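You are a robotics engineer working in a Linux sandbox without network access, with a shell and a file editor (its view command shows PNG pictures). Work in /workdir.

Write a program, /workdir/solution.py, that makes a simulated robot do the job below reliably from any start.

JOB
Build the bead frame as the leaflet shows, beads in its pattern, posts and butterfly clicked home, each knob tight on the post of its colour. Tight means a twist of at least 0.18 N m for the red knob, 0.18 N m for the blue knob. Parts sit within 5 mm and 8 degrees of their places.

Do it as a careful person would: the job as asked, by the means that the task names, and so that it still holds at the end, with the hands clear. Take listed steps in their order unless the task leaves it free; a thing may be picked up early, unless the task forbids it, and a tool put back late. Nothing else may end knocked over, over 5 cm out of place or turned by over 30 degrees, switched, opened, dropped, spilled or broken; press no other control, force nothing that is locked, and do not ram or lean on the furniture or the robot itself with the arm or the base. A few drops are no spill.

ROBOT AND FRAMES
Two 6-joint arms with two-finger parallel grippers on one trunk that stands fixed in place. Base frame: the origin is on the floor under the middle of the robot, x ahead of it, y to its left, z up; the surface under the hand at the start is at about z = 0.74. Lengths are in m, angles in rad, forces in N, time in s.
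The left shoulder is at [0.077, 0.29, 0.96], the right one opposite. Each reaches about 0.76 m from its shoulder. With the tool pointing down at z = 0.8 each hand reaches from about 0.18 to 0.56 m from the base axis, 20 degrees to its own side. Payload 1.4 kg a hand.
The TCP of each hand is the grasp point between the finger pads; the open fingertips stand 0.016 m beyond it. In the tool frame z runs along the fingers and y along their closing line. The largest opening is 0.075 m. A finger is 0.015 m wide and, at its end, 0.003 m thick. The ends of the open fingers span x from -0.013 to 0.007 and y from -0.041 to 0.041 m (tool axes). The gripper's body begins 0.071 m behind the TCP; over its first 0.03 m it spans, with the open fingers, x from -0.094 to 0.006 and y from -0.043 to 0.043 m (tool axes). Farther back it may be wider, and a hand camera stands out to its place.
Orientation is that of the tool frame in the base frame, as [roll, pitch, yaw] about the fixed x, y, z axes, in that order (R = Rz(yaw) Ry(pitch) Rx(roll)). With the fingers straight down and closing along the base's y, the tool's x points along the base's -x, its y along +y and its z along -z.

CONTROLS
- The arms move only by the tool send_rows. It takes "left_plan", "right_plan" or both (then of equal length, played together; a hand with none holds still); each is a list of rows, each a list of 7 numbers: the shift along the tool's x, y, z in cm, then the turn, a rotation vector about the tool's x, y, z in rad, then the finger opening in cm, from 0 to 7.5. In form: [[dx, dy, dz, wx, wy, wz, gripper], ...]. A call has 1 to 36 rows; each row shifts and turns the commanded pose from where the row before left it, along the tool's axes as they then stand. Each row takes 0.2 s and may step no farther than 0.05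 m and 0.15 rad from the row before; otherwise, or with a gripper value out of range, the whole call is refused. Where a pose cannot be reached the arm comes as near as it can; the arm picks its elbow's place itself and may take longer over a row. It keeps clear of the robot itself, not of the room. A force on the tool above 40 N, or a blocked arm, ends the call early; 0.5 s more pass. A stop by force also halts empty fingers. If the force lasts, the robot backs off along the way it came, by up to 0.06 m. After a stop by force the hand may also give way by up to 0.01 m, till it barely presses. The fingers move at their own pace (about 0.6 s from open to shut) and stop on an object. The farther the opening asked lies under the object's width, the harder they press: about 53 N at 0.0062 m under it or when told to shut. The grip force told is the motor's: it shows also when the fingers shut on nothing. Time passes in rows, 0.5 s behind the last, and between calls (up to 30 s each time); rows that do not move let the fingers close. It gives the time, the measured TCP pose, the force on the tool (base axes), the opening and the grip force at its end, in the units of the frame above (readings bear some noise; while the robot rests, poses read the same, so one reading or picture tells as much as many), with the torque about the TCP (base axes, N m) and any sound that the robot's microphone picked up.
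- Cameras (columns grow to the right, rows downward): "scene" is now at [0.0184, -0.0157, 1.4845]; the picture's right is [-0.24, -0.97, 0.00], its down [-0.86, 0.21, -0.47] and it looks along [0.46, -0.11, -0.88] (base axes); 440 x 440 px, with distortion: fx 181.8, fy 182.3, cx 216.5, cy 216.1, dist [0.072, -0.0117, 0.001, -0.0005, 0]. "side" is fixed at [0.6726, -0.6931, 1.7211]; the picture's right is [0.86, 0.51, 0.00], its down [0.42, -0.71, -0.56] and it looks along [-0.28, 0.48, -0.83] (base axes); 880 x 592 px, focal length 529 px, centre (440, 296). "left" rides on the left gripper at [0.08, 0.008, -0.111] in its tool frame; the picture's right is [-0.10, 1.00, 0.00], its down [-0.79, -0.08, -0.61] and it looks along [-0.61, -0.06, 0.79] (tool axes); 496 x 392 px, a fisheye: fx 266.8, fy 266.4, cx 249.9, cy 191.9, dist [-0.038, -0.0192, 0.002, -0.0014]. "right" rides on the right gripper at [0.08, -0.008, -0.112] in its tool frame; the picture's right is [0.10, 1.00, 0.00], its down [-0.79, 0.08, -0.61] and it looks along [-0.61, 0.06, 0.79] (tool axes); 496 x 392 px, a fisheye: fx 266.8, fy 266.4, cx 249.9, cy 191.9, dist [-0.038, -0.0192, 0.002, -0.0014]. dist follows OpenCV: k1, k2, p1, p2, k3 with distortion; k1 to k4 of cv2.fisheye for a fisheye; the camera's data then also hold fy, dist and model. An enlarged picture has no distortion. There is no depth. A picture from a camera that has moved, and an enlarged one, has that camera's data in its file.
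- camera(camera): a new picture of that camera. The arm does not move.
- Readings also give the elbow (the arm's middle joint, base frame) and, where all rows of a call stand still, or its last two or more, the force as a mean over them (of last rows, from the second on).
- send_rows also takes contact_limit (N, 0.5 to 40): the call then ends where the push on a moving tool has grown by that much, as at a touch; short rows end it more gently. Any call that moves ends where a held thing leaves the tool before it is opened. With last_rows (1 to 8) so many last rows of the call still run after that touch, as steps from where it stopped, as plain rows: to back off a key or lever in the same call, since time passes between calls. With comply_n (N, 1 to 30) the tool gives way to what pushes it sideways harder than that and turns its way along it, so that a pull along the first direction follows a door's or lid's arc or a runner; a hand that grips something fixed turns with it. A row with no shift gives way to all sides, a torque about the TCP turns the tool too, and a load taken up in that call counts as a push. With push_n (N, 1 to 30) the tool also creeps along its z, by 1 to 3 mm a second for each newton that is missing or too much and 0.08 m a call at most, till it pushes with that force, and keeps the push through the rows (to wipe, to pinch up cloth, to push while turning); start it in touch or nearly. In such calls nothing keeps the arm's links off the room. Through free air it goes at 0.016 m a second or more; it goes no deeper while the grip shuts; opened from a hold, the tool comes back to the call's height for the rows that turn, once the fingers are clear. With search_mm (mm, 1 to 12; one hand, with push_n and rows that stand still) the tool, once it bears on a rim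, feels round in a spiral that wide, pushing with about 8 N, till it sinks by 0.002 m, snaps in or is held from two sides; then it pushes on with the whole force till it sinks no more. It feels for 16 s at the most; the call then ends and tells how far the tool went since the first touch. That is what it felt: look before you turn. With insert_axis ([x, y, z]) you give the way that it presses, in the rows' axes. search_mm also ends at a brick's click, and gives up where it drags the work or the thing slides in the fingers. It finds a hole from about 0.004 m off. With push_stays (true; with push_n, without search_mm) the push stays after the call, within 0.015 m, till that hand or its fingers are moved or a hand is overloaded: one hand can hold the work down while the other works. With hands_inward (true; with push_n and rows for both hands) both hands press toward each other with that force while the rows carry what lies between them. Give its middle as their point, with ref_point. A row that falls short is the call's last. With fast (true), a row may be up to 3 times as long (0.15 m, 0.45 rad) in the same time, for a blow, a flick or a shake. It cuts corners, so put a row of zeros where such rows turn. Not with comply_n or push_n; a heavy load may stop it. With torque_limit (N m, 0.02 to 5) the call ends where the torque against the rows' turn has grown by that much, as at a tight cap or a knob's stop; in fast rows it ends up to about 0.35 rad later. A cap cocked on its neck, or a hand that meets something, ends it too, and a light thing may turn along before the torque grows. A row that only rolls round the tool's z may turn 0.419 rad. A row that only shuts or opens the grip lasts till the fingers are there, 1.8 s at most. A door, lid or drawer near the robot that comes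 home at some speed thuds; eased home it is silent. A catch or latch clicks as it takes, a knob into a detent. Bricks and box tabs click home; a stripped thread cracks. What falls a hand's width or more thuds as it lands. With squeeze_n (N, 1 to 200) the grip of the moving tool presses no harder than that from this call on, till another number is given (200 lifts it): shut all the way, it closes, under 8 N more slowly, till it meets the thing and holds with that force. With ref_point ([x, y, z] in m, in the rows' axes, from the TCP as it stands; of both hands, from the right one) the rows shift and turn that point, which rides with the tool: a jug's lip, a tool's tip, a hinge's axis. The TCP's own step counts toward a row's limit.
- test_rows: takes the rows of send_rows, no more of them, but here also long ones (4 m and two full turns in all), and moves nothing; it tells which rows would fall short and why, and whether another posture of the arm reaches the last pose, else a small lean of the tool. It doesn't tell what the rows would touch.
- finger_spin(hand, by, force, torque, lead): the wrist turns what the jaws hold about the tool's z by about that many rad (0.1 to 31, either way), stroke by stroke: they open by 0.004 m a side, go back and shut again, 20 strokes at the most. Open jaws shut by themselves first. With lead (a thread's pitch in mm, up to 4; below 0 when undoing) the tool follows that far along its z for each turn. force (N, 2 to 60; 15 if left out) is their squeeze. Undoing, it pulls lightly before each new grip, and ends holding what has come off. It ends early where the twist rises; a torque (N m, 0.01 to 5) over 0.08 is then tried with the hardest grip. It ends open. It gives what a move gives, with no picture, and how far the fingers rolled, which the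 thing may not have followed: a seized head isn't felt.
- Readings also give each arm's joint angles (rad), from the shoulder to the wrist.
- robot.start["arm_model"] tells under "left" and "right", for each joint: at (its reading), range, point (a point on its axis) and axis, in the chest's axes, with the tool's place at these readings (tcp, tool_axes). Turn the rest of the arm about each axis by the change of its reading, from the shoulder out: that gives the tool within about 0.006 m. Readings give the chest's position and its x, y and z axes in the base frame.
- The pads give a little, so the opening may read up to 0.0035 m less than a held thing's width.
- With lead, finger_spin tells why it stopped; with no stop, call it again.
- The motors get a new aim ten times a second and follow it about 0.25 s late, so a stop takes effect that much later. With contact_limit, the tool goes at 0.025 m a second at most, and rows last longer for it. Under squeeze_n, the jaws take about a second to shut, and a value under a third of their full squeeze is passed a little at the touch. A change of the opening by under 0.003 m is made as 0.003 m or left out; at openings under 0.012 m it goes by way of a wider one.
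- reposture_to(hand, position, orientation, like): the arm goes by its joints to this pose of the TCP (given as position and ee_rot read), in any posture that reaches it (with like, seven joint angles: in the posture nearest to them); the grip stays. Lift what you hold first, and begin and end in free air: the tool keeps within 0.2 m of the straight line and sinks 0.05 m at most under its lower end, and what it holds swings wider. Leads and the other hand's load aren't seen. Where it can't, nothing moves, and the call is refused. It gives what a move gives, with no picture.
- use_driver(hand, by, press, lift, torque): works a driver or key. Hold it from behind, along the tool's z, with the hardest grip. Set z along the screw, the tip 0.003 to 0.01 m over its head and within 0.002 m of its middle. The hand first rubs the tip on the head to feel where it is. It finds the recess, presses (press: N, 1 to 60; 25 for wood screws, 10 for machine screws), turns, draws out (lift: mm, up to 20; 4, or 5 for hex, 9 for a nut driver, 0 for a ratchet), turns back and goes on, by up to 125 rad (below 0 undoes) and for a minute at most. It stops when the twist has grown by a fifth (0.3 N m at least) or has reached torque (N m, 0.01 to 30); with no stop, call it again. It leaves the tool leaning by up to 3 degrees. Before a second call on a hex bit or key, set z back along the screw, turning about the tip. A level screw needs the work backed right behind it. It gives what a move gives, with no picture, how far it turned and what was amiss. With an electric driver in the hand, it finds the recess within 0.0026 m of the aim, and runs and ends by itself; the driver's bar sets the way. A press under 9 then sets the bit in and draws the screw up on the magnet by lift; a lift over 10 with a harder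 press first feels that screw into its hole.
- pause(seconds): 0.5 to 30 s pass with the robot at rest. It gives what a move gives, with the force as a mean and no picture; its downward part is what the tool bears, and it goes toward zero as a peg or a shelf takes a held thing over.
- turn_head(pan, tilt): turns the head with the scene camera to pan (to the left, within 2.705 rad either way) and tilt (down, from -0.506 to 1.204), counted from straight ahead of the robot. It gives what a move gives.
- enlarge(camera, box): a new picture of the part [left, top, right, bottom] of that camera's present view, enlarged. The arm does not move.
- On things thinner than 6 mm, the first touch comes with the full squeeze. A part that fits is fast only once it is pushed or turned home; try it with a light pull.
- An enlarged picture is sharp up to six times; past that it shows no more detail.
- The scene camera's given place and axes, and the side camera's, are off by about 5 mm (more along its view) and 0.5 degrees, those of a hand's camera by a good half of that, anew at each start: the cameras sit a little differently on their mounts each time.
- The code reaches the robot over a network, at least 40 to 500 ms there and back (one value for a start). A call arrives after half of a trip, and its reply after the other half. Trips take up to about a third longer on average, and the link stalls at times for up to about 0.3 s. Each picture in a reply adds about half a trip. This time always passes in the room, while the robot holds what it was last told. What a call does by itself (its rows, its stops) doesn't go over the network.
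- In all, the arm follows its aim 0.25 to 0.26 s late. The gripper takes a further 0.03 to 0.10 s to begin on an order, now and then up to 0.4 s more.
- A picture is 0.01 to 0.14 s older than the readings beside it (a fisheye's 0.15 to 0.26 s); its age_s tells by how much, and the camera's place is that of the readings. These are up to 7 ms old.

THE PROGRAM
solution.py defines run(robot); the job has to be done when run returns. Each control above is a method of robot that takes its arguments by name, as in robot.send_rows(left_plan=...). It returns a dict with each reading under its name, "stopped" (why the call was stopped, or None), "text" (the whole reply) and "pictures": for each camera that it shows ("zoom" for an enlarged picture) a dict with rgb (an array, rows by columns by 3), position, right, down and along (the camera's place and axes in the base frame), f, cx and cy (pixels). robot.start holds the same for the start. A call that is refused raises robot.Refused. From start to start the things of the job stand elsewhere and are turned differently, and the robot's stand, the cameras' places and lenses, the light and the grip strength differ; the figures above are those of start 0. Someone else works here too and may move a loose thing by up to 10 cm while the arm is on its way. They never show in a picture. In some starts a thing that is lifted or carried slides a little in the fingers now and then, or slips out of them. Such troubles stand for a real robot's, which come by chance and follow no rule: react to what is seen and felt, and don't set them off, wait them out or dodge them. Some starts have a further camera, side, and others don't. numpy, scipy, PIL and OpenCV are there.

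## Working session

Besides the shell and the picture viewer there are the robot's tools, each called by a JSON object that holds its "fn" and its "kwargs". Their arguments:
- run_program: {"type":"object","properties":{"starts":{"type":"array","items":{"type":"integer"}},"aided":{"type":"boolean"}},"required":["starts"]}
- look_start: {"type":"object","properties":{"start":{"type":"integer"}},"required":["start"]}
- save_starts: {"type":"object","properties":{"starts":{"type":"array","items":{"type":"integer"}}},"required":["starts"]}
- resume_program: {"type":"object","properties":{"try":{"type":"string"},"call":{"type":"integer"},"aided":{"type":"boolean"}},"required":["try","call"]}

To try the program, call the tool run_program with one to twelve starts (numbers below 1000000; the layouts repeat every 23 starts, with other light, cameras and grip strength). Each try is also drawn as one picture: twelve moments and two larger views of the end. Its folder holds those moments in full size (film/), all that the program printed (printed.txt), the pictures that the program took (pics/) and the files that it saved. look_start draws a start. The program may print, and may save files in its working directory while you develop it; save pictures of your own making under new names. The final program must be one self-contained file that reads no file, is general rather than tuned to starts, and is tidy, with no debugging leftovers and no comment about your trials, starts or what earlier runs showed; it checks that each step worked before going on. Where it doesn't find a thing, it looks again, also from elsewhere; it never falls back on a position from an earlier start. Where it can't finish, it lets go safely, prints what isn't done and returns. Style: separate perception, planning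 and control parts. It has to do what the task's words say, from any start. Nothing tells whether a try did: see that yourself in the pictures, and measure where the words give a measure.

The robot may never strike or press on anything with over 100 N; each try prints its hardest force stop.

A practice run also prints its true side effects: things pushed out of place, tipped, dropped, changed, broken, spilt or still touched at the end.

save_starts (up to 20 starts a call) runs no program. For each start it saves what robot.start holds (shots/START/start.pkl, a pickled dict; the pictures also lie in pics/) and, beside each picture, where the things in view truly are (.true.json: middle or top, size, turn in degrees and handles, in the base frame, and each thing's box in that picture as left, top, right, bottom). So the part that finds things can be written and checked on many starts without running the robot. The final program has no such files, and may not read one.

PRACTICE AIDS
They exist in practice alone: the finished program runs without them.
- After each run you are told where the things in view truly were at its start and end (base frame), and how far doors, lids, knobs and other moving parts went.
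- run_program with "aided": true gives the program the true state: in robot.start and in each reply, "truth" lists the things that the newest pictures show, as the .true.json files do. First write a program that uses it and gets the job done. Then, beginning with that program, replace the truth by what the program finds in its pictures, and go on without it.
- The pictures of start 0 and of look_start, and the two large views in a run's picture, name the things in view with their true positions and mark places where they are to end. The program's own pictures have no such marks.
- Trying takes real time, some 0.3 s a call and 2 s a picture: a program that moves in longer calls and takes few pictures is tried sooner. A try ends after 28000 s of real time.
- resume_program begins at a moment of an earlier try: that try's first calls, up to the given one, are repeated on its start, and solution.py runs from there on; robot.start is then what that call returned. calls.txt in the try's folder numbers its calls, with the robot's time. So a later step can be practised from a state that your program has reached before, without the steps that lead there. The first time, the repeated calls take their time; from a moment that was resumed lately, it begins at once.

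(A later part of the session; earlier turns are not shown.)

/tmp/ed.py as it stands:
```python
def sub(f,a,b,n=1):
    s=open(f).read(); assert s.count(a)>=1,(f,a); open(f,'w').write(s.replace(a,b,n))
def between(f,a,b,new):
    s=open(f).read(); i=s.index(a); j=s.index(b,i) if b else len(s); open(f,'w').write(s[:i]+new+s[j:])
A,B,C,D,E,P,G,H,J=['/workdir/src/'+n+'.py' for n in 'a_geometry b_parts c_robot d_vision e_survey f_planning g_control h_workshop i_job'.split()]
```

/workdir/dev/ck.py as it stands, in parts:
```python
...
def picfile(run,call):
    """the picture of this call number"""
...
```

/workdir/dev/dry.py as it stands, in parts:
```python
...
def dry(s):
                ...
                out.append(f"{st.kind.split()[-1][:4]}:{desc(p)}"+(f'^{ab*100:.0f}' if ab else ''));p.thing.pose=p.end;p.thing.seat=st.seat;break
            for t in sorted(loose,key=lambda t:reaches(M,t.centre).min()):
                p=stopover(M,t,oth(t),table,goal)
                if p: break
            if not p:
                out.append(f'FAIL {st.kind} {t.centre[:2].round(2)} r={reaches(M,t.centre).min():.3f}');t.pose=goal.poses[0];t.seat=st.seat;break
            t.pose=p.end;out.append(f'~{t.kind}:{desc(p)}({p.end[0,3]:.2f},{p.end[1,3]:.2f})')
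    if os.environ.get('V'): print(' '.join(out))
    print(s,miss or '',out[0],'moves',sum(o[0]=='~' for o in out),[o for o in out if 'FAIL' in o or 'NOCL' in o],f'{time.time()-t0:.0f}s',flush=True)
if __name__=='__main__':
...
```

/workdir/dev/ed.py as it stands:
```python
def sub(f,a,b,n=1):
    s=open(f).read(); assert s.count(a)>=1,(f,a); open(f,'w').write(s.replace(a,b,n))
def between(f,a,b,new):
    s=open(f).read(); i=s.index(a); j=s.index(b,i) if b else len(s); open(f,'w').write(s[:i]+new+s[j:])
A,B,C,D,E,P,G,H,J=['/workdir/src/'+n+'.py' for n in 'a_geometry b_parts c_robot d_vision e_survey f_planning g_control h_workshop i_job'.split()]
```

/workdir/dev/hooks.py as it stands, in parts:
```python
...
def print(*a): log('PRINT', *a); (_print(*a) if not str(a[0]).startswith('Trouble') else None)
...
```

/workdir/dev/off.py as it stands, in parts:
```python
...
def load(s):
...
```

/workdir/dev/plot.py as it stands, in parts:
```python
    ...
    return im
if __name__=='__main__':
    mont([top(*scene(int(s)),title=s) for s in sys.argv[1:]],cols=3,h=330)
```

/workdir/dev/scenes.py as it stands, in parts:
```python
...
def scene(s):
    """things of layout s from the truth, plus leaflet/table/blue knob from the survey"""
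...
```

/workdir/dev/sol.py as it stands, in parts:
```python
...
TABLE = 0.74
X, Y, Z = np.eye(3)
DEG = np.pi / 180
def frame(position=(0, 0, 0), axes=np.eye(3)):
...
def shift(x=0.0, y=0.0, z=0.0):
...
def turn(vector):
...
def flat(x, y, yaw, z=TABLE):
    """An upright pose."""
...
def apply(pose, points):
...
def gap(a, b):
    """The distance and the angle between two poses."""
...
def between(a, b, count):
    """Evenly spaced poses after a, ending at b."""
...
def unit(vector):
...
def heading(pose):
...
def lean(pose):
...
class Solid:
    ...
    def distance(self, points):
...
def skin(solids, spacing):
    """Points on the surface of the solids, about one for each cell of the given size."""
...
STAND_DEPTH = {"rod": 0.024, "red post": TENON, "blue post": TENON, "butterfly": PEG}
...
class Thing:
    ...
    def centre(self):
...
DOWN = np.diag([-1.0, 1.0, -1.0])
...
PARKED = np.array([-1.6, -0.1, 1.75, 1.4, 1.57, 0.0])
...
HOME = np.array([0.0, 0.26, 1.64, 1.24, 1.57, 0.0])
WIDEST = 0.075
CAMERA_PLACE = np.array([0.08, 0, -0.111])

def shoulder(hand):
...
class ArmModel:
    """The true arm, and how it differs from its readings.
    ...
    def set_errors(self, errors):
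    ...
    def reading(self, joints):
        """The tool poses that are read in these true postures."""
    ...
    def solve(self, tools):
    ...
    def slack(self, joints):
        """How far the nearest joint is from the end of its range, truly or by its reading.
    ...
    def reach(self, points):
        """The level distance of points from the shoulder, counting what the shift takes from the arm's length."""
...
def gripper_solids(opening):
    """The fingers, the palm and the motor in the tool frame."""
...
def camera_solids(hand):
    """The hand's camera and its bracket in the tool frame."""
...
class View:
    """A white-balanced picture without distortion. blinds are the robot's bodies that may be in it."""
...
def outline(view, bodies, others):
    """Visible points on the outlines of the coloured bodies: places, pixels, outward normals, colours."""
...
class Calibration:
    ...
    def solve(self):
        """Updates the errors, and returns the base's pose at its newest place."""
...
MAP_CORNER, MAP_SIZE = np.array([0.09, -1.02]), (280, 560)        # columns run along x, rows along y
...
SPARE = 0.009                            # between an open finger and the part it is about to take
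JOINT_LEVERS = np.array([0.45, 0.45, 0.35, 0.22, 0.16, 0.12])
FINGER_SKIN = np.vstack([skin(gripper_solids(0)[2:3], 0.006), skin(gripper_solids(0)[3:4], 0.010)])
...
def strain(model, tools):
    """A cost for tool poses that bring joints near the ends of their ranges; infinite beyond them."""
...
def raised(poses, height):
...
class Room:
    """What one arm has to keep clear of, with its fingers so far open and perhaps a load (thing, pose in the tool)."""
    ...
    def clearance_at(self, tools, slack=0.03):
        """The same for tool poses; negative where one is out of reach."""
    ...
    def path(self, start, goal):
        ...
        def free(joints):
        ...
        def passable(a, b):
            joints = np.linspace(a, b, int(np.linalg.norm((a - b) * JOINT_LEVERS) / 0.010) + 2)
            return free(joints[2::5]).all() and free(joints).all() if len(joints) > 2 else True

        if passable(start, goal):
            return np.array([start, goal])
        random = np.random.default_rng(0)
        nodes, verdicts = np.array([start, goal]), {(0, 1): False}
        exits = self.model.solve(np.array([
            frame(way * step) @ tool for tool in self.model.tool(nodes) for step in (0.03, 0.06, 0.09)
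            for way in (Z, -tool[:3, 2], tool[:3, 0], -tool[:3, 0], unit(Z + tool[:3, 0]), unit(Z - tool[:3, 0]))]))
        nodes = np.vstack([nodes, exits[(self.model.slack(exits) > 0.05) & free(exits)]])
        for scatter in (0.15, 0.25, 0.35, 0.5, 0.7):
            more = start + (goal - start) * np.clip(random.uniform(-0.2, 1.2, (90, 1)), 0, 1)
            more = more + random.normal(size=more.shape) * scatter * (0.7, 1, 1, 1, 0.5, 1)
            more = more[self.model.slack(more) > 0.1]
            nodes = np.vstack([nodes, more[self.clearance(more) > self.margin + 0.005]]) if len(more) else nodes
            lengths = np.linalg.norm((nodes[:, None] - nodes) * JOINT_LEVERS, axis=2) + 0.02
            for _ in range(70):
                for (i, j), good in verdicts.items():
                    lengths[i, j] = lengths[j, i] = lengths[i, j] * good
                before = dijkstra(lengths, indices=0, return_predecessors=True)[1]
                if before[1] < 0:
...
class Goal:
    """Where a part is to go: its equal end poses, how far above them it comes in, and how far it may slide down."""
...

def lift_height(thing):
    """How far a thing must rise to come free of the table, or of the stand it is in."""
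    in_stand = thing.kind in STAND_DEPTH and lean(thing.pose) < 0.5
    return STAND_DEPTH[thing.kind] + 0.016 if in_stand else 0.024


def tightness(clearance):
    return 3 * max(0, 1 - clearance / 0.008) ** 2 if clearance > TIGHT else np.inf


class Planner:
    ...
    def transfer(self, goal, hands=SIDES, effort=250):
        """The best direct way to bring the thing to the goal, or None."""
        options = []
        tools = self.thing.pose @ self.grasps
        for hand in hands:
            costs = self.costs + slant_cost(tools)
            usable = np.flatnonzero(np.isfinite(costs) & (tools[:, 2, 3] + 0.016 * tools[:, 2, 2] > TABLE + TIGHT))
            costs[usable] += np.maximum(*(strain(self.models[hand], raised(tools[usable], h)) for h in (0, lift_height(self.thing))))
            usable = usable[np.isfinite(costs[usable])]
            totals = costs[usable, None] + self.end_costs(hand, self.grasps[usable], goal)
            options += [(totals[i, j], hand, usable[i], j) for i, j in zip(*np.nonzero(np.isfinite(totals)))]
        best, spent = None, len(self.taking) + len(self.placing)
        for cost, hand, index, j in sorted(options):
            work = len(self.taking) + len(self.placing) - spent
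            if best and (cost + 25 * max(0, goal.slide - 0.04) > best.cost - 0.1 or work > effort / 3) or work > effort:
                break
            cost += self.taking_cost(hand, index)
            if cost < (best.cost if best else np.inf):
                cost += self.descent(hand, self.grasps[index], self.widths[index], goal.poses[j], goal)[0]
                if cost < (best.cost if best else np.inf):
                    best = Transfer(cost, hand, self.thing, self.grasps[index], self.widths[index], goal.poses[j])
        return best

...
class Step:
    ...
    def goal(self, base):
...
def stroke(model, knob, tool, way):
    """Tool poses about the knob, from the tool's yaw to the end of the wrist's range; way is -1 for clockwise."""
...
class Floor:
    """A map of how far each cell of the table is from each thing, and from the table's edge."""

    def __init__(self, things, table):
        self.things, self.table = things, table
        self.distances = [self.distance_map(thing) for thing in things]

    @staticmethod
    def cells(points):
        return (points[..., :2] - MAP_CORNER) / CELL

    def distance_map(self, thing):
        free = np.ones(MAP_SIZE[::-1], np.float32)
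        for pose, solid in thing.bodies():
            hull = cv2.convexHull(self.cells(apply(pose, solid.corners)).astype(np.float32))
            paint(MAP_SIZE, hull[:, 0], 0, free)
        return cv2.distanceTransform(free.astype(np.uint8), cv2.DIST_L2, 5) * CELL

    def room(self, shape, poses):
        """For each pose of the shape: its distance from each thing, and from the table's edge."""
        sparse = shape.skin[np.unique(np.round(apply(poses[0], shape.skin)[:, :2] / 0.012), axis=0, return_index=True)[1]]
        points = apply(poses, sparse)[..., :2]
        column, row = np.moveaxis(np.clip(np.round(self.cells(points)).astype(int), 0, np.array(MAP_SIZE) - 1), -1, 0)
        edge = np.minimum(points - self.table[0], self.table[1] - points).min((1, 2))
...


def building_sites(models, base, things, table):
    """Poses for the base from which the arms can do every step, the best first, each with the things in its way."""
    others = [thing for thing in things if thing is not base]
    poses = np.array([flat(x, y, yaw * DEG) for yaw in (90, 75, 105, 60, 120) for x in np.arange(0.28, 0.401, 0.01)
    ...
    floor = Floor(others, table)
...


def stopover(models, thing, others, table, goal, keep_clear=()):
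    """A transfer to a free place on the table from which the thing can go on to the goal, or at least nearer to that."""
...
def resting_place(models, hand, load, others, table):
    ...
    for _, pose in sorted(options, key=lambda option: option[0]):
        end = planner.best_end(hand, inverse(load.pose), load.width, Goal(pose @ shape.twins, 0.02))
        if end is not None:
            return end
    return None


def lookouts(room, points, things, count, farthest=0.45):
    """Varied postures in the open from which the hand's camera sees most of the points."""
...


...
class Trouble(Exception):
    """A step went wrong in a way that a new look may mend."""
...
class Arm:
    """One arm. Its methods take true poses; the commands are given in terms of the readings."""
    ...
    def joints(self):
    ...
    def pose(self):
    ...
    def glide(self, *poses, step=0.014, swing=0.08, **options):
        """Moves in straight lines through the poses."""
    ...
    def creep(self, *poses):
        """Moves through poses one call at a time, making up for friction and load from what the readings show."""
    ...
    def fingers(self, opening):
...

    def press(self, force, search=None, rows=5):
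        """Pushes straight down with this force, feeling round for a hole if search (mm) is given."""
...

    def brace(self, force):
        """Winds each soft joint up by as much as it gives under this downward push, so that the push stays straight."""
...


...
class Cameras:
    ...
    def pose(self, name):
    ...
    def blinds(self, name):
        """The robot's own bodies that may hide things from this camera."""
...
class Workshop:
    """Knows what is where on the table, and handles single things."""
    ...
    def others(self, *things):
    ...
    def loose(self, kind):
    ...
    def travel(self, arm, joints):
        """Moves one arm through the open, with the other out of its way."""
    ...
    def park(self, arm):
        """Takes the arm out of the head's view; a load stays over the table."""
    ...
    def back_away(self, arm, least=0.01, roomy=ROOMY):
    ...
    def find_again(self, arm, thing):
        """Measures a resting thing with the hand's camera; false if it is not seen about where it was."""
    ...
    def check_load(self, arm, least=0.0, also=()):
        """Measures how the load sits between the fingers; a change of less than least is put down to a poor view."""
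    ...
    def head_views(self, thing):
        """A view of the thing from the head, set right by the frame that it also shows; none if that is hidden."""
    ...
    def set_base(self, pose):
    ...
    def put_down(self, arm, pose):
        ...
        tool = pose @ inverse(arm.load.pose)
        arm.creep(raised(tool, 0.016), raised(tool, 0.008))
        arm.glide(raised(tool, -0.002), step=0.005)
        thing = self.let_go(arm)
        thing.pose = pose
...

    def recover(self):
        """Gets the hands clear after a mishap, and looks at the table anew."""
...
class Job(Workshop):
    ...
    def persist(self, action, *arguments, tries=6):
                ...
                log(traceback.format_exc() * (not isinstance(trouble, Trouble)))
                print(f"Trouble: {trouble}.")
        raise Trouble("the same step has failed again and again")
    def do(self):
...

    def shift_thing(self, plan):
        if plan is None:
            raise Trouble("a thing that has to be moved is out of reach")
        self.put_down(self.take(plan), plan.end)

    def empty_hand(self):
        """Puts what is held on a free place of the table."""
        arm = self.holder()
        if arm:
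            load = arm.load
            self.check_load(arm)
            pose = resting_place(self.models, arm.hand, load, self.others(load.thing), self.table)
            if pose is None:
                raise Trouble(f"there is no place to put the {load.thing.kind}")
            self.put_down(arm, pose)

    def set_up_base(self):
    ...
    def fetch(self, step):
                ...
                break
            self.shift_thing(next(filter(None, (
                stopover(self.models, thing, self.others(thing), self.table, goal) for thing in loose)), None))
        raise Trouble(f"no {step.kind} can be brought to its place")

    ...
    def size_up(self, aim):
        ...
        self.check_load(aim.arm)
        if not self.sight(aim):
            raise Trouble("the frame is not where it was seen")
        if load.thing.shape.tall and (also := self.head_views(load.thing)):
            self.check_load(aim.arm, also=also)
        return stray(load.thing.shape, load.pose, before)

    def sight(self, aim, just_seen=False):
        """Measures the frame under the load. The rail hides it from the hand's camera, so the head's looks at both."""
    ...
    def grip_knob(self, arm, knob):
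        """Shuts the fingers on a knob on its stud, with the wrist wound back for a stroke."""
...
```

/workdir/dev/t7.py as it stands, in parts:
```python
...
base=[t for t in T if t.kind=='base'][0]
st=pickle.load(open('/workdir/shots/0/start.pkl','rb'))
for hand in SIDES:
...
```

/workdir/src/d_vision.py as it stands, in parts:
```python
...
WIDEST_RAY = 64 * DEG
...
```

```bash
cd /workdir && cat > /tmp/e.py <<'E'
from ed import *
between(P,"        exits = self.model.solve(np.array([","        for scatter in",'''        exits = self.model.solve(np.array([
            frame(way * step) @ tool for tool in self.model.tool(nodes) for step in (0.03, 0.06, 0.1, 0.17, 0.25)
            for way in (Z, -tool[:3, 2], tool[:3, 0], -tool[:3, 0], *unit(Z + np.array([1, -1, 0]) [:, None] * tool[:3, 0] - np.outer((0, 0, 1), tool[:3, 2])))]))
        aloft = [np.r_[joints[0], pitches, joints[5]] for joints in np.linspace(start, goal, 4) for pitches in ALOFT]
        exits = np.vstack([exits, aloft])
        nodes = np.vstack([nodes, exits[(self.model.slack(exits) > 0.05) & free(exits)]])
''')
sub(P,'''            for way in (Z, -tool[:3, 2], tool[:3, 0], -tool[:3, 0], *unit(Z + np.array([1, -1, 0]) [:, None] * tool[:3, 0] - np.outer((0, 0, 1), tool[:3, 2])))]))''',
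'''            for aside in (tool[:3, 0], -tool[:3, 0], -tool[:3, 2]) for way in (aside, unit(Z + aside))
        ] + [raised(tool, step) for tool in self.model.tool(nodes) for step in (0.03, 0.06, 0.1, 0.17)]))''')
sub(P,"JOINT_LEVERS =","ALOFT = np.array([[0.0, 1.3, 1.3, 1.57], [0.3, 1.0, 0.9, 1.57]])         # middle joints that carry the hand over the frame\nJOINT_LEVERS =")
sub(P,'''def lookouts(''','''def drag(models, thing, others):
    """For a thing out of reach: a hand, and the poses in which its shut fingertips draw the thing nearer by its top.

    Rolled on its side, the hand can lie flatter and so reach farther than it can for a grasp.
    """
    hand = min(models, key=lambda hand: models[hand].reach(thing.centre))
    model, floor, room = models[hand], Floor(others, None), Room(models[hand], others, 0.0)
    height, options = apply(thing.pose, thing.shape.corners)[:, 2].max() - TABLE, []
    azimuth = np.arctan2(*(thing.centre - shoulder(hand))[1::-1])
    for length, swerve in itertools.product((0.08, 0.06, 0.04), np.array([0, 25, -25]) * DEG):
        way = -flat(0, 0, azimuth + swerve)[:3, 0]
        moves = np.array([frame(way * step) for step in np.linspace(0, length, 9)])
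        if floor.distances_to(thing.shape, moves[1:] @ thing.pose).min() < 0.012:
            continue
        touch = frame(np.r_[thing.centre[:2], TABLE + height + 0.002] - 0.25 * height * way)
        for slant, roll, yaw in itertools.product(np.arange(30, 75, 4) * DEG, (0, 1.57, -1.57), (0, 0.17, -0.17)):
            tips = [turn(Z * (azimuth + yaw)) @ turn(Y * (easing - slant)) @ frame(axes=DOWN) @ turn(Z * roll)
                    for easing in np.linspace(0, 1.5 * length, 9)]
            tools = moves @ touch @ tips @ shift(z=-FINGERTIP)
            cost = strain(model, tools).max() + slant ** 2 - 30 * length + abs(swerve)
            options += [(cost, tools)] * int(cost < np.inf)
        for _, tools in sorted(options, key=lambda option: option[0]):
            if room.clearance_at(np.r_[tools, raised(tools[[0, -1]], 0.03)]).min() > 0.005:
                return hand, tools
        options = []
    return None


def lookouts(''')
between(P,'''    def room(self, shape, poses):''','''

def building_sites''','''    @staticmethod
    def footprints(shape, poses):
        sparse = shape.skin[np.unique(np.round(apply(poses[0], shape.skin)[:, :2] / 0.012), axis=0, return_index=True)[1]]
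        return apply(poses, sparse)[..., :2]

    def distances_to(self, shape, poses):
        """For each pose of the shape, its distance from each thing."""
        cells = np.round(self.cells(self.footprints(shape, poses))).astype(int)
        column, row = np.moveaxis(np.clip(cells, 0, np.array(MAP_SIZE) - 1), -1, 0)
        return np.array([distance[row, column].min(1) for distance in self.distances]).T

    def room(self, shape, poses):
        """For each pose of the shape: its distance from each thing, and from the table's edge."""
        points = self.footprints(shape, poses)
        return self.distances_to(shape, poses), np.minimum(points - self.table[0], self.table[1] - points).min((1, 2))
''')
sub(P,"Goal(pose @ shape.twins, 0.02))\n        if end is not None:","Goal(pose @ shape.twins, 0.03, 0.022))\n        if end is not None:")
sub(C,"WIDEST = 0.075\n","WIDEST, FINGERTIP = 0.075, 0.016\n")
sub(P,"+ 0.016 * tools[:, 2, 2]","+ FINGERTIP * tools[:, 2, 2]")
between(G,"    def press(","    def brace(",'''    def pushing(self, force):
        """The options for a push straight down with this force."""
        return {"push_n": force, "insert_axis": [float(v) for v in self.downward @ (self.command @ self.bracing)[:3, :3]]}

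    def press(self, force, search=None, rows=5):
        """Pushes straight down, feeling round for a hole if search (mm) is given."""
        return self.send([self.command] * rows, **self.pushing(force), **({"search_mm": search} if search else {}))

''')
sub(H,'''        arm.creep(raised(tool, 0.016), raised(tool, 0.008))
        arm.glide(raised(tool, -0.002), step=0.005)
''','''        lowest = min(apply(tool, solid.corners)[:, 2].min() for solid in gripper_solids(arm.width) + camera_solids(arm.hand))
        tool = raised(tool, max(-0.002, TABLE + 0.001 - lowest))
        arm.creep(raised(tool, 0.018), raised(tool, 0.010))
        arm.glide(tool, step=0.005)
''')
sub(H,'''    def recover(self):''','''    def draw_nearer(self, thing, hand, tools):
        """Slides a thing over the table with the fingertips pressed on its top."""
        arm, seen = self.arms[hand], thing.centre
        arm.fingers(0)
        self.travel(arm, arm.model.solve(raised(tools[0], 0.03)))
        if not self.find_again(arm, thing) or np.linalg.norm(thing.centre - seen) > 0.012:
            raise Trouble(f"the {thing.kind} is not where it was seen")
        tools = frame(thing.centre - seen) @ tools
        arm.creep(*between(arm.pose, raised(tools[0], 0.006), 3))
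        arm.press(3, rows=8)
        tools = raised(tools, (arm.pose - tools[0])[2, 3])
        arm.glide(*tools[1:], step=0.004, **arm.pushing(3))
        arm.glide(raised(tools[-1], 0.03))
        tips = apply(tools[[0, -1]], Z[None] * FINGERTIP)[:, 0]
        thing.pose = shift(*(tips[1] - tips[0])[:2]) @ thing.pose
        if not self.find_again(arm, thing):
            raise Trouble(f"the {thing.kind} has not come along")

    def recover(self):''')
between(J,"    def shift_thing(self, plan):","    def empty_hand",'''    def shift_thing(self, plan):
        if plan is None:
            raise Trouble("a thing that has to be moved is out of reach")
        self.put_down(self.take(plan), plan.end)

    def bring_nearer(self, loose, goal):
        """Moves one of the loose things to a place from which it is easier to bring to the goal."""
        for thing in loose:
            if plan := stopover(self.models, thing, self.others(thing), self.table, goal):
                return self.shift_thing(plan)
        for thing in loose:
            if plan := not in_stand(thing) and drag(self.models, thing, self.others(thing)):
                return self.draw_nearer(thing, *plan)
        raise Trouble(f"no {loose[0].kind} is within reach")

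''')
sub(J,'''            self.shift_thing(next(filter(None, (
                stopover(self.models, thing, self.others(thing), self.table, goal) for thing in loose)), None))
''','''            self.bring_nearer(loose, goal)
''')
between(P,"def lift_height","def tightness",'''def in_stand(thing):
    return thing.kind in STAND_DEPTH and lean(thing.pose) < 0.5


def lift_height(thing):
    """How far a thing must rise to come free of the table, or of the stand it is in."""
    return STAND_DEPTH[thing.kind] + 0.016 if in_stand(thing) else 0.024


''')
sub(J,'''        if not self.sight(aim):
            raise Trouble("the frame is not where it was seen")
        if load.thing.shape.tall and (also := self.head_views(load.thing)):
            self.check_load(aim.arm, also=also)
''','''        sighted = self.sight(aim)
        if (load.thing.shape.tall or not sighted) and (also := self.head_views(load.thing)):
            self.check_load(aim.arm, also=also)
        elif not sighted:
            raise Trouble("the frame is not where it was seen")
''')
E
PYTHONPATH=dev:$PYTHONPATH python3 /tmp/e.py && ./build.sh -n && cd dev && cat > mock.py <<'E'
"""kinematic mock of the whole job: mock.py [-e SEED] [-j JITTER] [-v] layouts"""
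from scenes import *
import sol,argparse,traceback,builtins
ap=argparse.ArgumentParser();ap.add_argument('-e',type=int,default=0);ap.add_argument('-j',type=float,default=0);ap.add_argument('-v',action='store_true')
ap.add_argument('-d',default='');ap.add_argument('-4',dest='j4',type=float);ap.add_argument('L',nargs='*',type=int);A=ap.parse_args()
PAT=[['ball','cube','drum'],['drum','ball','cube'],['cube','drum','ball']]
START=pickle.load(open('/workdir/shots/0/start.pkl','rb'));OUT=[];sol.log=lambda *a:None;sol.mm=lambda d:'';sol.traceback=traceback
class R:
    start=START
    class Refused(Exception): pass
def say(*a):
    s=' '.join(map(str,a));OUT.append('!'+s.replace('Trouble: ',''))
sol.print=say
def send(s,commands,**o):
    s.command=s.reading=commands[-1];s.width=s.opening if s.opening else getattr(s,'next_width',0)
    if s.load: s.load.thing.pose=s.pose@s.load.pose
    return {'stopped':None,s.hand+'_moment':[0,0,1]}
Arm.send=send
def seen(w,name,solids,pose,others):
    if name=='scene': return 99
    c=w.cameras;v=View(np.zeros((496,496,3)),140,(248,248),c.pose(name),c.blinds(name));return len(outline(v,[(pose,s) for s in solids],others+v.blinds)[0])
def measure(w,name,solids,pose,others,*a,**k):
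    n=seen(w,name,solids,pose,others)
    if n<10: OUT.append(f'(blind{n})')
    return pose if n>=10 else None
Workshop.measure=measure;Workshop.refine=lambda w,name,solids,pose,*a,**k:pose
Workshop.head_views=lambda w,t:[1];Workshop.calibrate=lambda w,n:None
Workshop.look_again=lambda w:[w.park(a) for a in w.arms.values()]
def desc(p):
    t0=p.thing.pose@p.grasp;return f"{p.thing.kind.split()[-1][:4]}:{p.hand[0].upper()}{np.degrees(np.arccos(-t0[2,2])):.0f}"
_take=Workshop.take
def take(w,p): w.arms[p.hand].next_width=p.width-.0015;OUT.append(desc(p));return _take(w,p)
Workshop.take=take
_put=Workshop.put_down
def put(w,a,p): OUT.append(f'~({p[0,3]:.2f},{p[1,3]:.2f})');return _put(w,a,p)
Workshop.put_down=put
_dn=Workshop.draw_nearer
def dn(w,t,h,T): w.arms[h].next_width=0;OUT.append(f'DRAG {t.kind} r{w.models[h].reach(t.centre):.3f} s{np.degrees(np.arccos(-T[0,2,2])):.0f} d{gap(T[0],T[-1])[0]:.2f}');return _dn(w,t,h,T)
Workshop.draw_nearer=dn
def bear(w,aim,height,force=5): aim.arm.glide(aim.tool(max(height,aim.step.short)))
Job.bear_down=bear;Job.click_home=lambda *a:None
def screw(w,arm,step):
    for _ in range(2): w.grip_knob(arm,step.part);T=stroke(arm.model,step.part,arm.pose,-1);arm.glide(*T[::2])
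    if len(T)<40: OUT.append(f'!short stroke {len(T)}')
    arm.fingers(.05);w.back_away(arm,.03);step.part.seat=step.seat;w.set_base(w.base.pose)
Job.screw_tight=screw
_go=Workshop.go
def go(w,arm,j):
    t=time.time();_go(w,arm,j)
    if time.time()-t>5: OUT.append(f'(slow path {time.time()-t:.0f})')
Workshop.go=go
def drop(w,kind,rng):
    """lays a loose part of this kind down somewhere near its way"""
    t=w.loose(kind)[0];fl=Floor(w.others(t),w.table)
    for _ in range(500):
        u=rng.uniform();p=flat(*(u*t.centre[:2]+(1-u)*w.base.pose[:2,3]+rng.normal(size=2)*.04),rng.uniform(0,7))@t.shape.rests[rng.integers(len(t.shape.rests)>1,len(t.shape.rests))]
        r,e=fl.room(t.shape,p[None])
        if r.min()>.006 and e[0]>0: t.pose=p;OUT.append(f'DROP {kind} {t.centre[:2].round(2)}');return
def mock(s):
    OUT.clear();rng=np.random.default_rng([s,A.e]);w=Job(R);t0=time.time()
    for h,a in w.arms.items():
        e=ArmModel.EXPECTED.copy()
        if A.e: e[:6]=np.clip(rng.normal(size=6),-2,2)*np.array([.3,.3,.4,2.6,1.5,1.8])*DEG
        if A.j4 is not None: e[3]=A.j4*DEG
        a.model.set_errors(e);a.reading=a.command=a.model.reading(PARKED.copy())
    def survey():
        w.things,w.table=scene(s);w.pattern=PAT;w.base=w.loose('base')[0]
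        if A.j:
            d=frame(np.r_[rng.normal(size=2)*A.j*(0.5,1),0])
            for t in w.things: t.pose=d@t.pose
            w.table=w.table+d[:2,3]
    w.survey=survey
    if A.d:
        _b=w.build;todo=A.d.split(',')
        def build(step):
            k=next((k for k in todo if step.kind.endswith(k)),None)
            if k and len(w.loose(step.kind))==1: todo.remove(k);drop(w,step.kind,rng)
            try: _b(step)
            except Trouble: raise
        w.build=build
    ok='OK'
    try: w.do()
    except Trouble: ok='FAILED at '+(w.steps[w.done].kind if w.steps else '')
    if A.v: print(' '.join(OUT))
    odd=[o for o in OUT if o[0] in '!(D'];odd=[f'{o} x{odd.count(o)}' if odd.count(o)>1 else o for o in dict.fromkeys(odd)]
    print(s,ok,[round(m.shift[0]*1000) for m in w.models.values()],f"site({w.base.pose[0,3]:.2f},{w.base.pose[1,3]:.2f},{heading(w.base.pose)/DEG:.0f})",'moves',sum(o[0]=='~' for o in OUT),odd,f'{time.time()-t0:.0f}s',flush=True)
    return w
if __name__=='__main__':
    for s in A.L or range(23): mock(s)
E
python3 mock.py -v 13 & python3 mock.py -v 1 > /tmp/o; wait; cat /tmp/o
```

```text
ball:R0 ~(0.46,-0.34) cube:L0 ~(0.38,0.42) drum:R0 ~(0.32,-0.60) drum:R0 ~(0.40,-0.56) base:R5 ~(0.34,0.05) rod:L30 rod:L40 rod:L45 ball:R20 cube:L10 (blind0) drum:L15 (blind0) drum:R20 ball:L10 (blind0) cube:L15 (blind2) cube:L5 drum:R15 (blind4) ball:L15 (blind4) post:R35 post:R25 rail:R20 knob:L40 ~(0.40,0.30) (blind1) knob:L0 knob:R0 butt:R30
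13 OK [3, 3] site(0.34,0.05,-90) moves 6 ['(blind0) x3', '(blind2)', '(blind4) x2', '(blind1)'] 78s
cube:R0 ~(0.40,-0.30) cube:L0 ~(0.40,0.40) drum:R0 ~(0.32,-0.34) base:R5 ~(0.33,0.02) rod:L20 rod:L25 rod:L30 ball:L15 (blind6) cube:L10 (blind0) drum:L5 (blind0) drum:R10 (blind0) ball:L10 cube:L5 cube:R5 DRAG drum r0.699 s46 d0.08 drum:L35 (blind8) ball:L5 (blind1) post:R35 post:R30 rail:R20 knob:R0 knob:R0 ~(0.44,-0.04) knob:L0 butt:R25
1 OK [3, 3] site(0.33,0.02,90) moves 5 ['(blind6)', '(blind0) x3', 'DRAG drum r0.699 s46 d0.08', '(blind8)', '(blind1)'] 45s
```

```bash
cd /workdir/dev && sed -i "s/    if n<10: OUT.append(f'(blind{n})')/    k=next((k for k,s in SHAPES.items() if solids[0] is s.solids[0]),'?')\n    if n<10 and sys._getframe(2).f_code.co_name!='aim_at_rod': OUT.append(f'(blind {k} {sys._getframe(2).f_code.co_name})')/" mock.py && (nohup python3 mock.py -e 1 -j 0.015 > /tmp/mock1.txt 2>&1 &) ; (nohup python3 mock.py -e 2 -j 0.015 > /tmp/mock2.txt 2>&1 &) ; cd ..
./build.sh dev/hooks.py
```

```text
(no output)
```

{"fn": "run_program", "kwargs": {"starts": [24,32,34,61]}}

```text
start 24: the program ran to its end; ended at 1957 s after 1516 calls; force stops 0; side effects: none; picture: runs/036_start24/film.png
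truly, at the start (base frame, m): frame base middle [0.53, -0.113, 0.762], turned 82.0 degrees; wooden rod middle [0.591, 0.268, 0.827], turned -176.0 degrees; wooden rod middle [0.595, 0.203, 0.827], turned -176.0 degrees; wooden rod middle [0.599, 0.138, 0.827], turned -176.0 degrees; ball bead middle [0.501, 0.338, 0.757], turned -65.0 degrees; ball bead middle [0.511, 0.15, 0.757], turned 37.0 degrees; ball bead middle [0.316, 0.403, 0.757], turned 58.0 degrees; cube bead middle [0.309, 0.036, 0.757], turned 39.0 degrees; cube bead middle [0.327, 0.259, 0.757], turned -159.0 degrees; cube bead middle [0.307, 0.143, 0.757], turned -140.0 degrees; drum bead middle [0.333, -0.131, 0.757], turned 73.0 degrees; drum bead middle [0.758, 0.271, 0.757], turned 165.0 degrees; drum bead middle [0.405, 0.326, 0.757], turned 107.0 degrees; top rail middle [0.368, -0.516, 0.754], turned 78.0 degrees; red post middle [0.638, -0.367, 0.843], turned -108.0 degrees; red knob middle [0.375, -0.223, 0.75], turned -75.0 degrees
truly, at the end (base frame, m): frame base middle [0.365, 0.013, 0.762], turned 90.0 degrees; wooden rod middle [0.365, -0.051, 0.842], turned 44.0 degrees; wooden rod middle [0.365, 0.014, 0.842], turned 102.0 degrees; wooden rod middle [0.364, 0.077, 0.842], turned 80.0 degrees; ball bead middle [0.365, 0.014, 0.836], turned -125.0 degrees; ball bead middle [0.365, 0.078, 0.871], turned 24.0 degrees; ball bead middle [0.366, -0.05, 0.801], turned 164.0 degrees; cube bead middle [0.365, 0.014, 0.801], turned 90.0 degrees; cube bead middle [0.365, 0.077, 0.836], turned 90.0 degrees; cube bead middle [0.365, -0.051, 0.871], turned 90.0 degrees; drum bead middle [0.364, 0.076, 0.801], turned 47.0 degrees; drum bead middle [0.365, 0.014, 0.871], turned 102.0 degrees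; drum bead middle [0.365, -0.05, 0.836], turned 82.0 degrees; top rail middle [0.365, 0.013, 0.926], turned -90.0 degrees; red post middle [0.366, -0.121, 0.858], turned -89.0 degrees; red knob middle [0.366, -0.121, 0.951], turned -137.0 degrees
The bead frame is built.

start 32: the program ran to its end; ended at 858 s after 688 calls; force stops 0; side effects: none; picture: runs/036_start32/film.png
truly, at the start (base frame, m): frame base middle [0.533, -0.158, 0.762], turned -92.0 degrees; wooden rod middle [0.566, 0.207, 0.827], turned 176.0 degrees; wooden rod middle [0.562, 0.143, 0.827], turned 176.0 degrees; wooden rod middle [0.558, 0.078, 0.827], turned 176.0 degrees; ball bead middle [0.466, 0.215, 0.757], turned 95.0 degrees; ball bead middle [0.4, -0.011, 0.757], turned 23.0 degrees; ball bead middle [0.32, -0.087, 0.757], turned -142.0 degrees; cube bead middle [0.341, 0.242, 0.757], turned 69.0 degrees; cube bead middle [0.451, 0.099, 0.757], turned -60.0 degrees; cube bead middle [0.754, 0.15, 0.757], turned 131.0 degrees; drum bead middle [0.382, 0.177, 0.757], turned -179.0 degrees; drum bead middle [0.367, 0.099, 0.757], turned 168.0 degrees; drum bead middle [0.412, 0.322, 0.757], turned -15.0 degrees; top rail middle [0.351, -0.381, 0.754], turned -100.0 degrees; red post middle [0.469, -0.461, 0.843], turned -85.0 degrees; red knob middle [0.52, -0.394, 0.75], turned 86.0 degrees
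truly, at the end (base frame, m): frame base middle [0.555, 0.484, 0.762], turned -20.0 degrees; wooden rod middle [0.494, 0.506, 0.842], turned 104.0 degrees; wooden rod middle [0.554, 0.485, 0.842], turned 149.0 degrees; wooden rod middle [0.615, 0.463, 0.842], turned 127.0 degrees; ball bead middle [0.487, 0.364, 0.757], turned 167.0 degrees; ball bead middle [0.494, 0.507, 0.801], turned 120.0 degrees; ball bead middle [0.554, 0.486, 0.836], turned -8.0 degrees; cube bead middle [0.555, 0.485, 0.801], turned 68.0 degrees; cube bead middle [0.614, 0.464, 0.836], turned -38.0 degrees; cube bead middle [0.817, 0.365, 0.757], turned -141.0 degrees; drum bead middle [0.614, 0.463, 0.801], turned -147.0 degrees; drum bead middle [0.452, 0.393, 0.757], turned -168.0 degrees; drum bead middle [0.494, 0.507, 0.836], turned 61.0 degrees; top rail middle [0.381, -0.38, 0.754], turned -100.0 degrees; red post middle [0.469, -0.461, 0.843], turned -85.0 degrees; red knob middle [0.52, -0.394, 0.75], turned 86.0 degrees
Giving up: the same step has failed again and again.
Not built in: cube, drum, ball, red post, blue post, rail, red knob, blue knob, butterfly.

start 34: the program ran to its end; ended at 742 s after 679 calls; force stops 1, the hardest at 42 N; side effects: none; picture: runs/036_start34/film.png
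truly, at the start (base frame, m): frame base middle [0.52, -0.086, 0.762], turned -96.0 degrees; wooden rod middle [0.575, 0.303, 0.827], turned 177.0 degrees; wooden rod middle [0.571, 0.238, 0.827], turned 177.0 degrees; wooden rod middle [0.568, 0.173, 0.827], turned 177.0 degrees; ball bead middle [0.44, 0.356, 0.757], turned -124.0 degrees; ball bead middle [0.367, 0.057, 0.757], turned 78.0 degrees; ball bead middle [0.47, 0.198, 0.757], turned -95.0 degrees; cube bead middle [0.371, -0.044, 0.757], turned 162.0 degrees; cube bead middle [0.395, 0.438, 0.757], turned 154.0 degrees; cube bead middle [0.283, -0.106, 0.757], turned -13.0 degrees; drum bead middle [0.383, -0.149, 0.757], turned 107.0 degrees; drum bead middle [0.394, 0.274, 0.757], turned -32.0 degrees; drum bead middle [0.737, 0.282, 0.757], turned -85.0 degrees; top rail middle [0.34, -0.473, 0.754], turned -69.0 degrees; red post middle [0.48, -0.4, 0.843], turned -68.0 degrees; red knob middle [0.77, -0.416, 0.75], turned -33.0 degrees
truly, at the end (base frame, m): frame base middle [0.553, 0.063, 0.762], turned -29.0 degrees; wooden rod middle [0.555, 0.063, 0.842], turned 140.0 degrees; wooden rod middle [0.497, 0.095, 0.842], turned 163.0 degrees; wooden rod middle [0.61, 0.032, 0.842], turned -119.0 degrees; ball bead middle [0.44, 0.356, 0.757], turned -124.0 degrees; ball bead middle [0.496, 0.095, 0.801], turned -109.0 degrees; ball bead middle [0.555, 0.063, 0.836], turned -29.0 degrees; cube bead middle [0.61, 0.032, 0.836], turned -29.0 degrees; cube bead middle [0.496, 0.096, 0.871], turned -127.0 degrees; cube bead middle [0.554, 0.063, 0.801], turned -29.0 degrees; drum bead middle [0.61, 0.032, 0.801], turned 169.0 degrees; drum bead middle [0.496, 0.095, 0.836], turned 9.0 degrees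; drum bead middle [0.737, 0.282, 0.757], turned -85.0 degrees; top rail middle [0.34, -0.473, 0.754], turned -69.0 degrees; red post middle [0.48, -0.4, 0.843], turned -68.0 degrees; red knob middle [0.77, -0.416, 0.75], turned -33.0 degrees
Giving up: the same step has failed again and again.
Not built in: drum, ball, red post, blue post, rail, red knob, blue knob, butterfly.

start 61: the program ran to its end; ended at 199 s after 102 calls; force stops 0; side effects: none; picture: runs/036_start61/film.png
truly, at the start (base frame, m): frame base middle [0.47, -0.078, 0.762], turned 89.0 degrees; wooden rod middle [0.564, 0.359, 0.827], turned 175.0 degrees; wooden rod middle [0.558, 0.295, 0.827], turned 175.0 degrees; wooden rod middle [0.553, 0.23, 0.827], turned 175.0 degrees; ball bead middle [0.47, 0.188, 0.757], turned 16.0 degrees; ball bead middle [0.299, -0.141, 0.757], turned -154.0 degrees; ball bead middle [0.324, -0.059, 0.757], turned 122.0 degrees; cube bead middle [0.508, 0.451, 0.757], turned 29.0 degrees; cube bead middle [0.347, 0.05, 0.757], turned -146.0 degrees; cube bead middle [0.301, 0.251, 0.757], turned -139.0 degrees; drum bead middle [0.335, 0.391, 0.757], turned -103.0 degrees; drum bead middle [0.377, 0.14, 0.757], turned -17.0 degrees; drum bead middle [0.421, 0.331, 0.757], turned -60.0 degrees; top rail middle [0.339, -0.35, 0.754], turned -93.0 degrees; red post middle [0.576, -0.333, 0.843], turned -93.0 degrees; red knob middle [0.482, -0.404, 0.75], turned -30.0 degrees
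truly, at the end (base frame, m): frame base middle [0.47, -0.078, 0.762], turned 89.0 degrees; wooden rod middle [0.564, 0.359, 0.827], turned 175.0 degrees; wooden rod middle [0.558, 0.295, 0.827], turned 175.0 degrees; wooden rod middle [0.553, 0.23, 0.827], turned 175.0 degrees; ball bead middle [0.47, 0.188, 0.757], turned 16.0 degrees; ball bead middle [0.299, -0.141, 0.757], turned -154.0 degrees; ball bead middle [0.324, -0.059, 0.757], turned 122.0 degrees; cube bead middle [0.508, 0.451, 0.757], turned 29.0 degrees; cube bead middle [0.347, 0.05, 0.757], turned -146.0 degrees; cube bead middle [0.301, 0.251, 0.757], turned -139.0 degrees; drum bead middle [0.335, 0.391, 0.757], turned -103.0 degrees; drum bead middle [0.377, 0.14, 0.757], turned -17.0 degrees; drum bead middle [0.421, 0.331, 0.757], turned -60.0 degrees; top rail middle [0.339, -0.35, 0.754], turned -93.0 degrees; red post middle [0.576, -0.333, 0.843], turned -93.0 degrees; red knob middle [0.482, -0.404, 0.75], turned -30.0 degrees
Giving up: the same step has failed again and again.
Not built in: rod, rod, rod, ball, cube, drum, drum, ball, cube, cube, drum, ball, red post, blue post, rail, red knob, blue knob, butterfly.
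```

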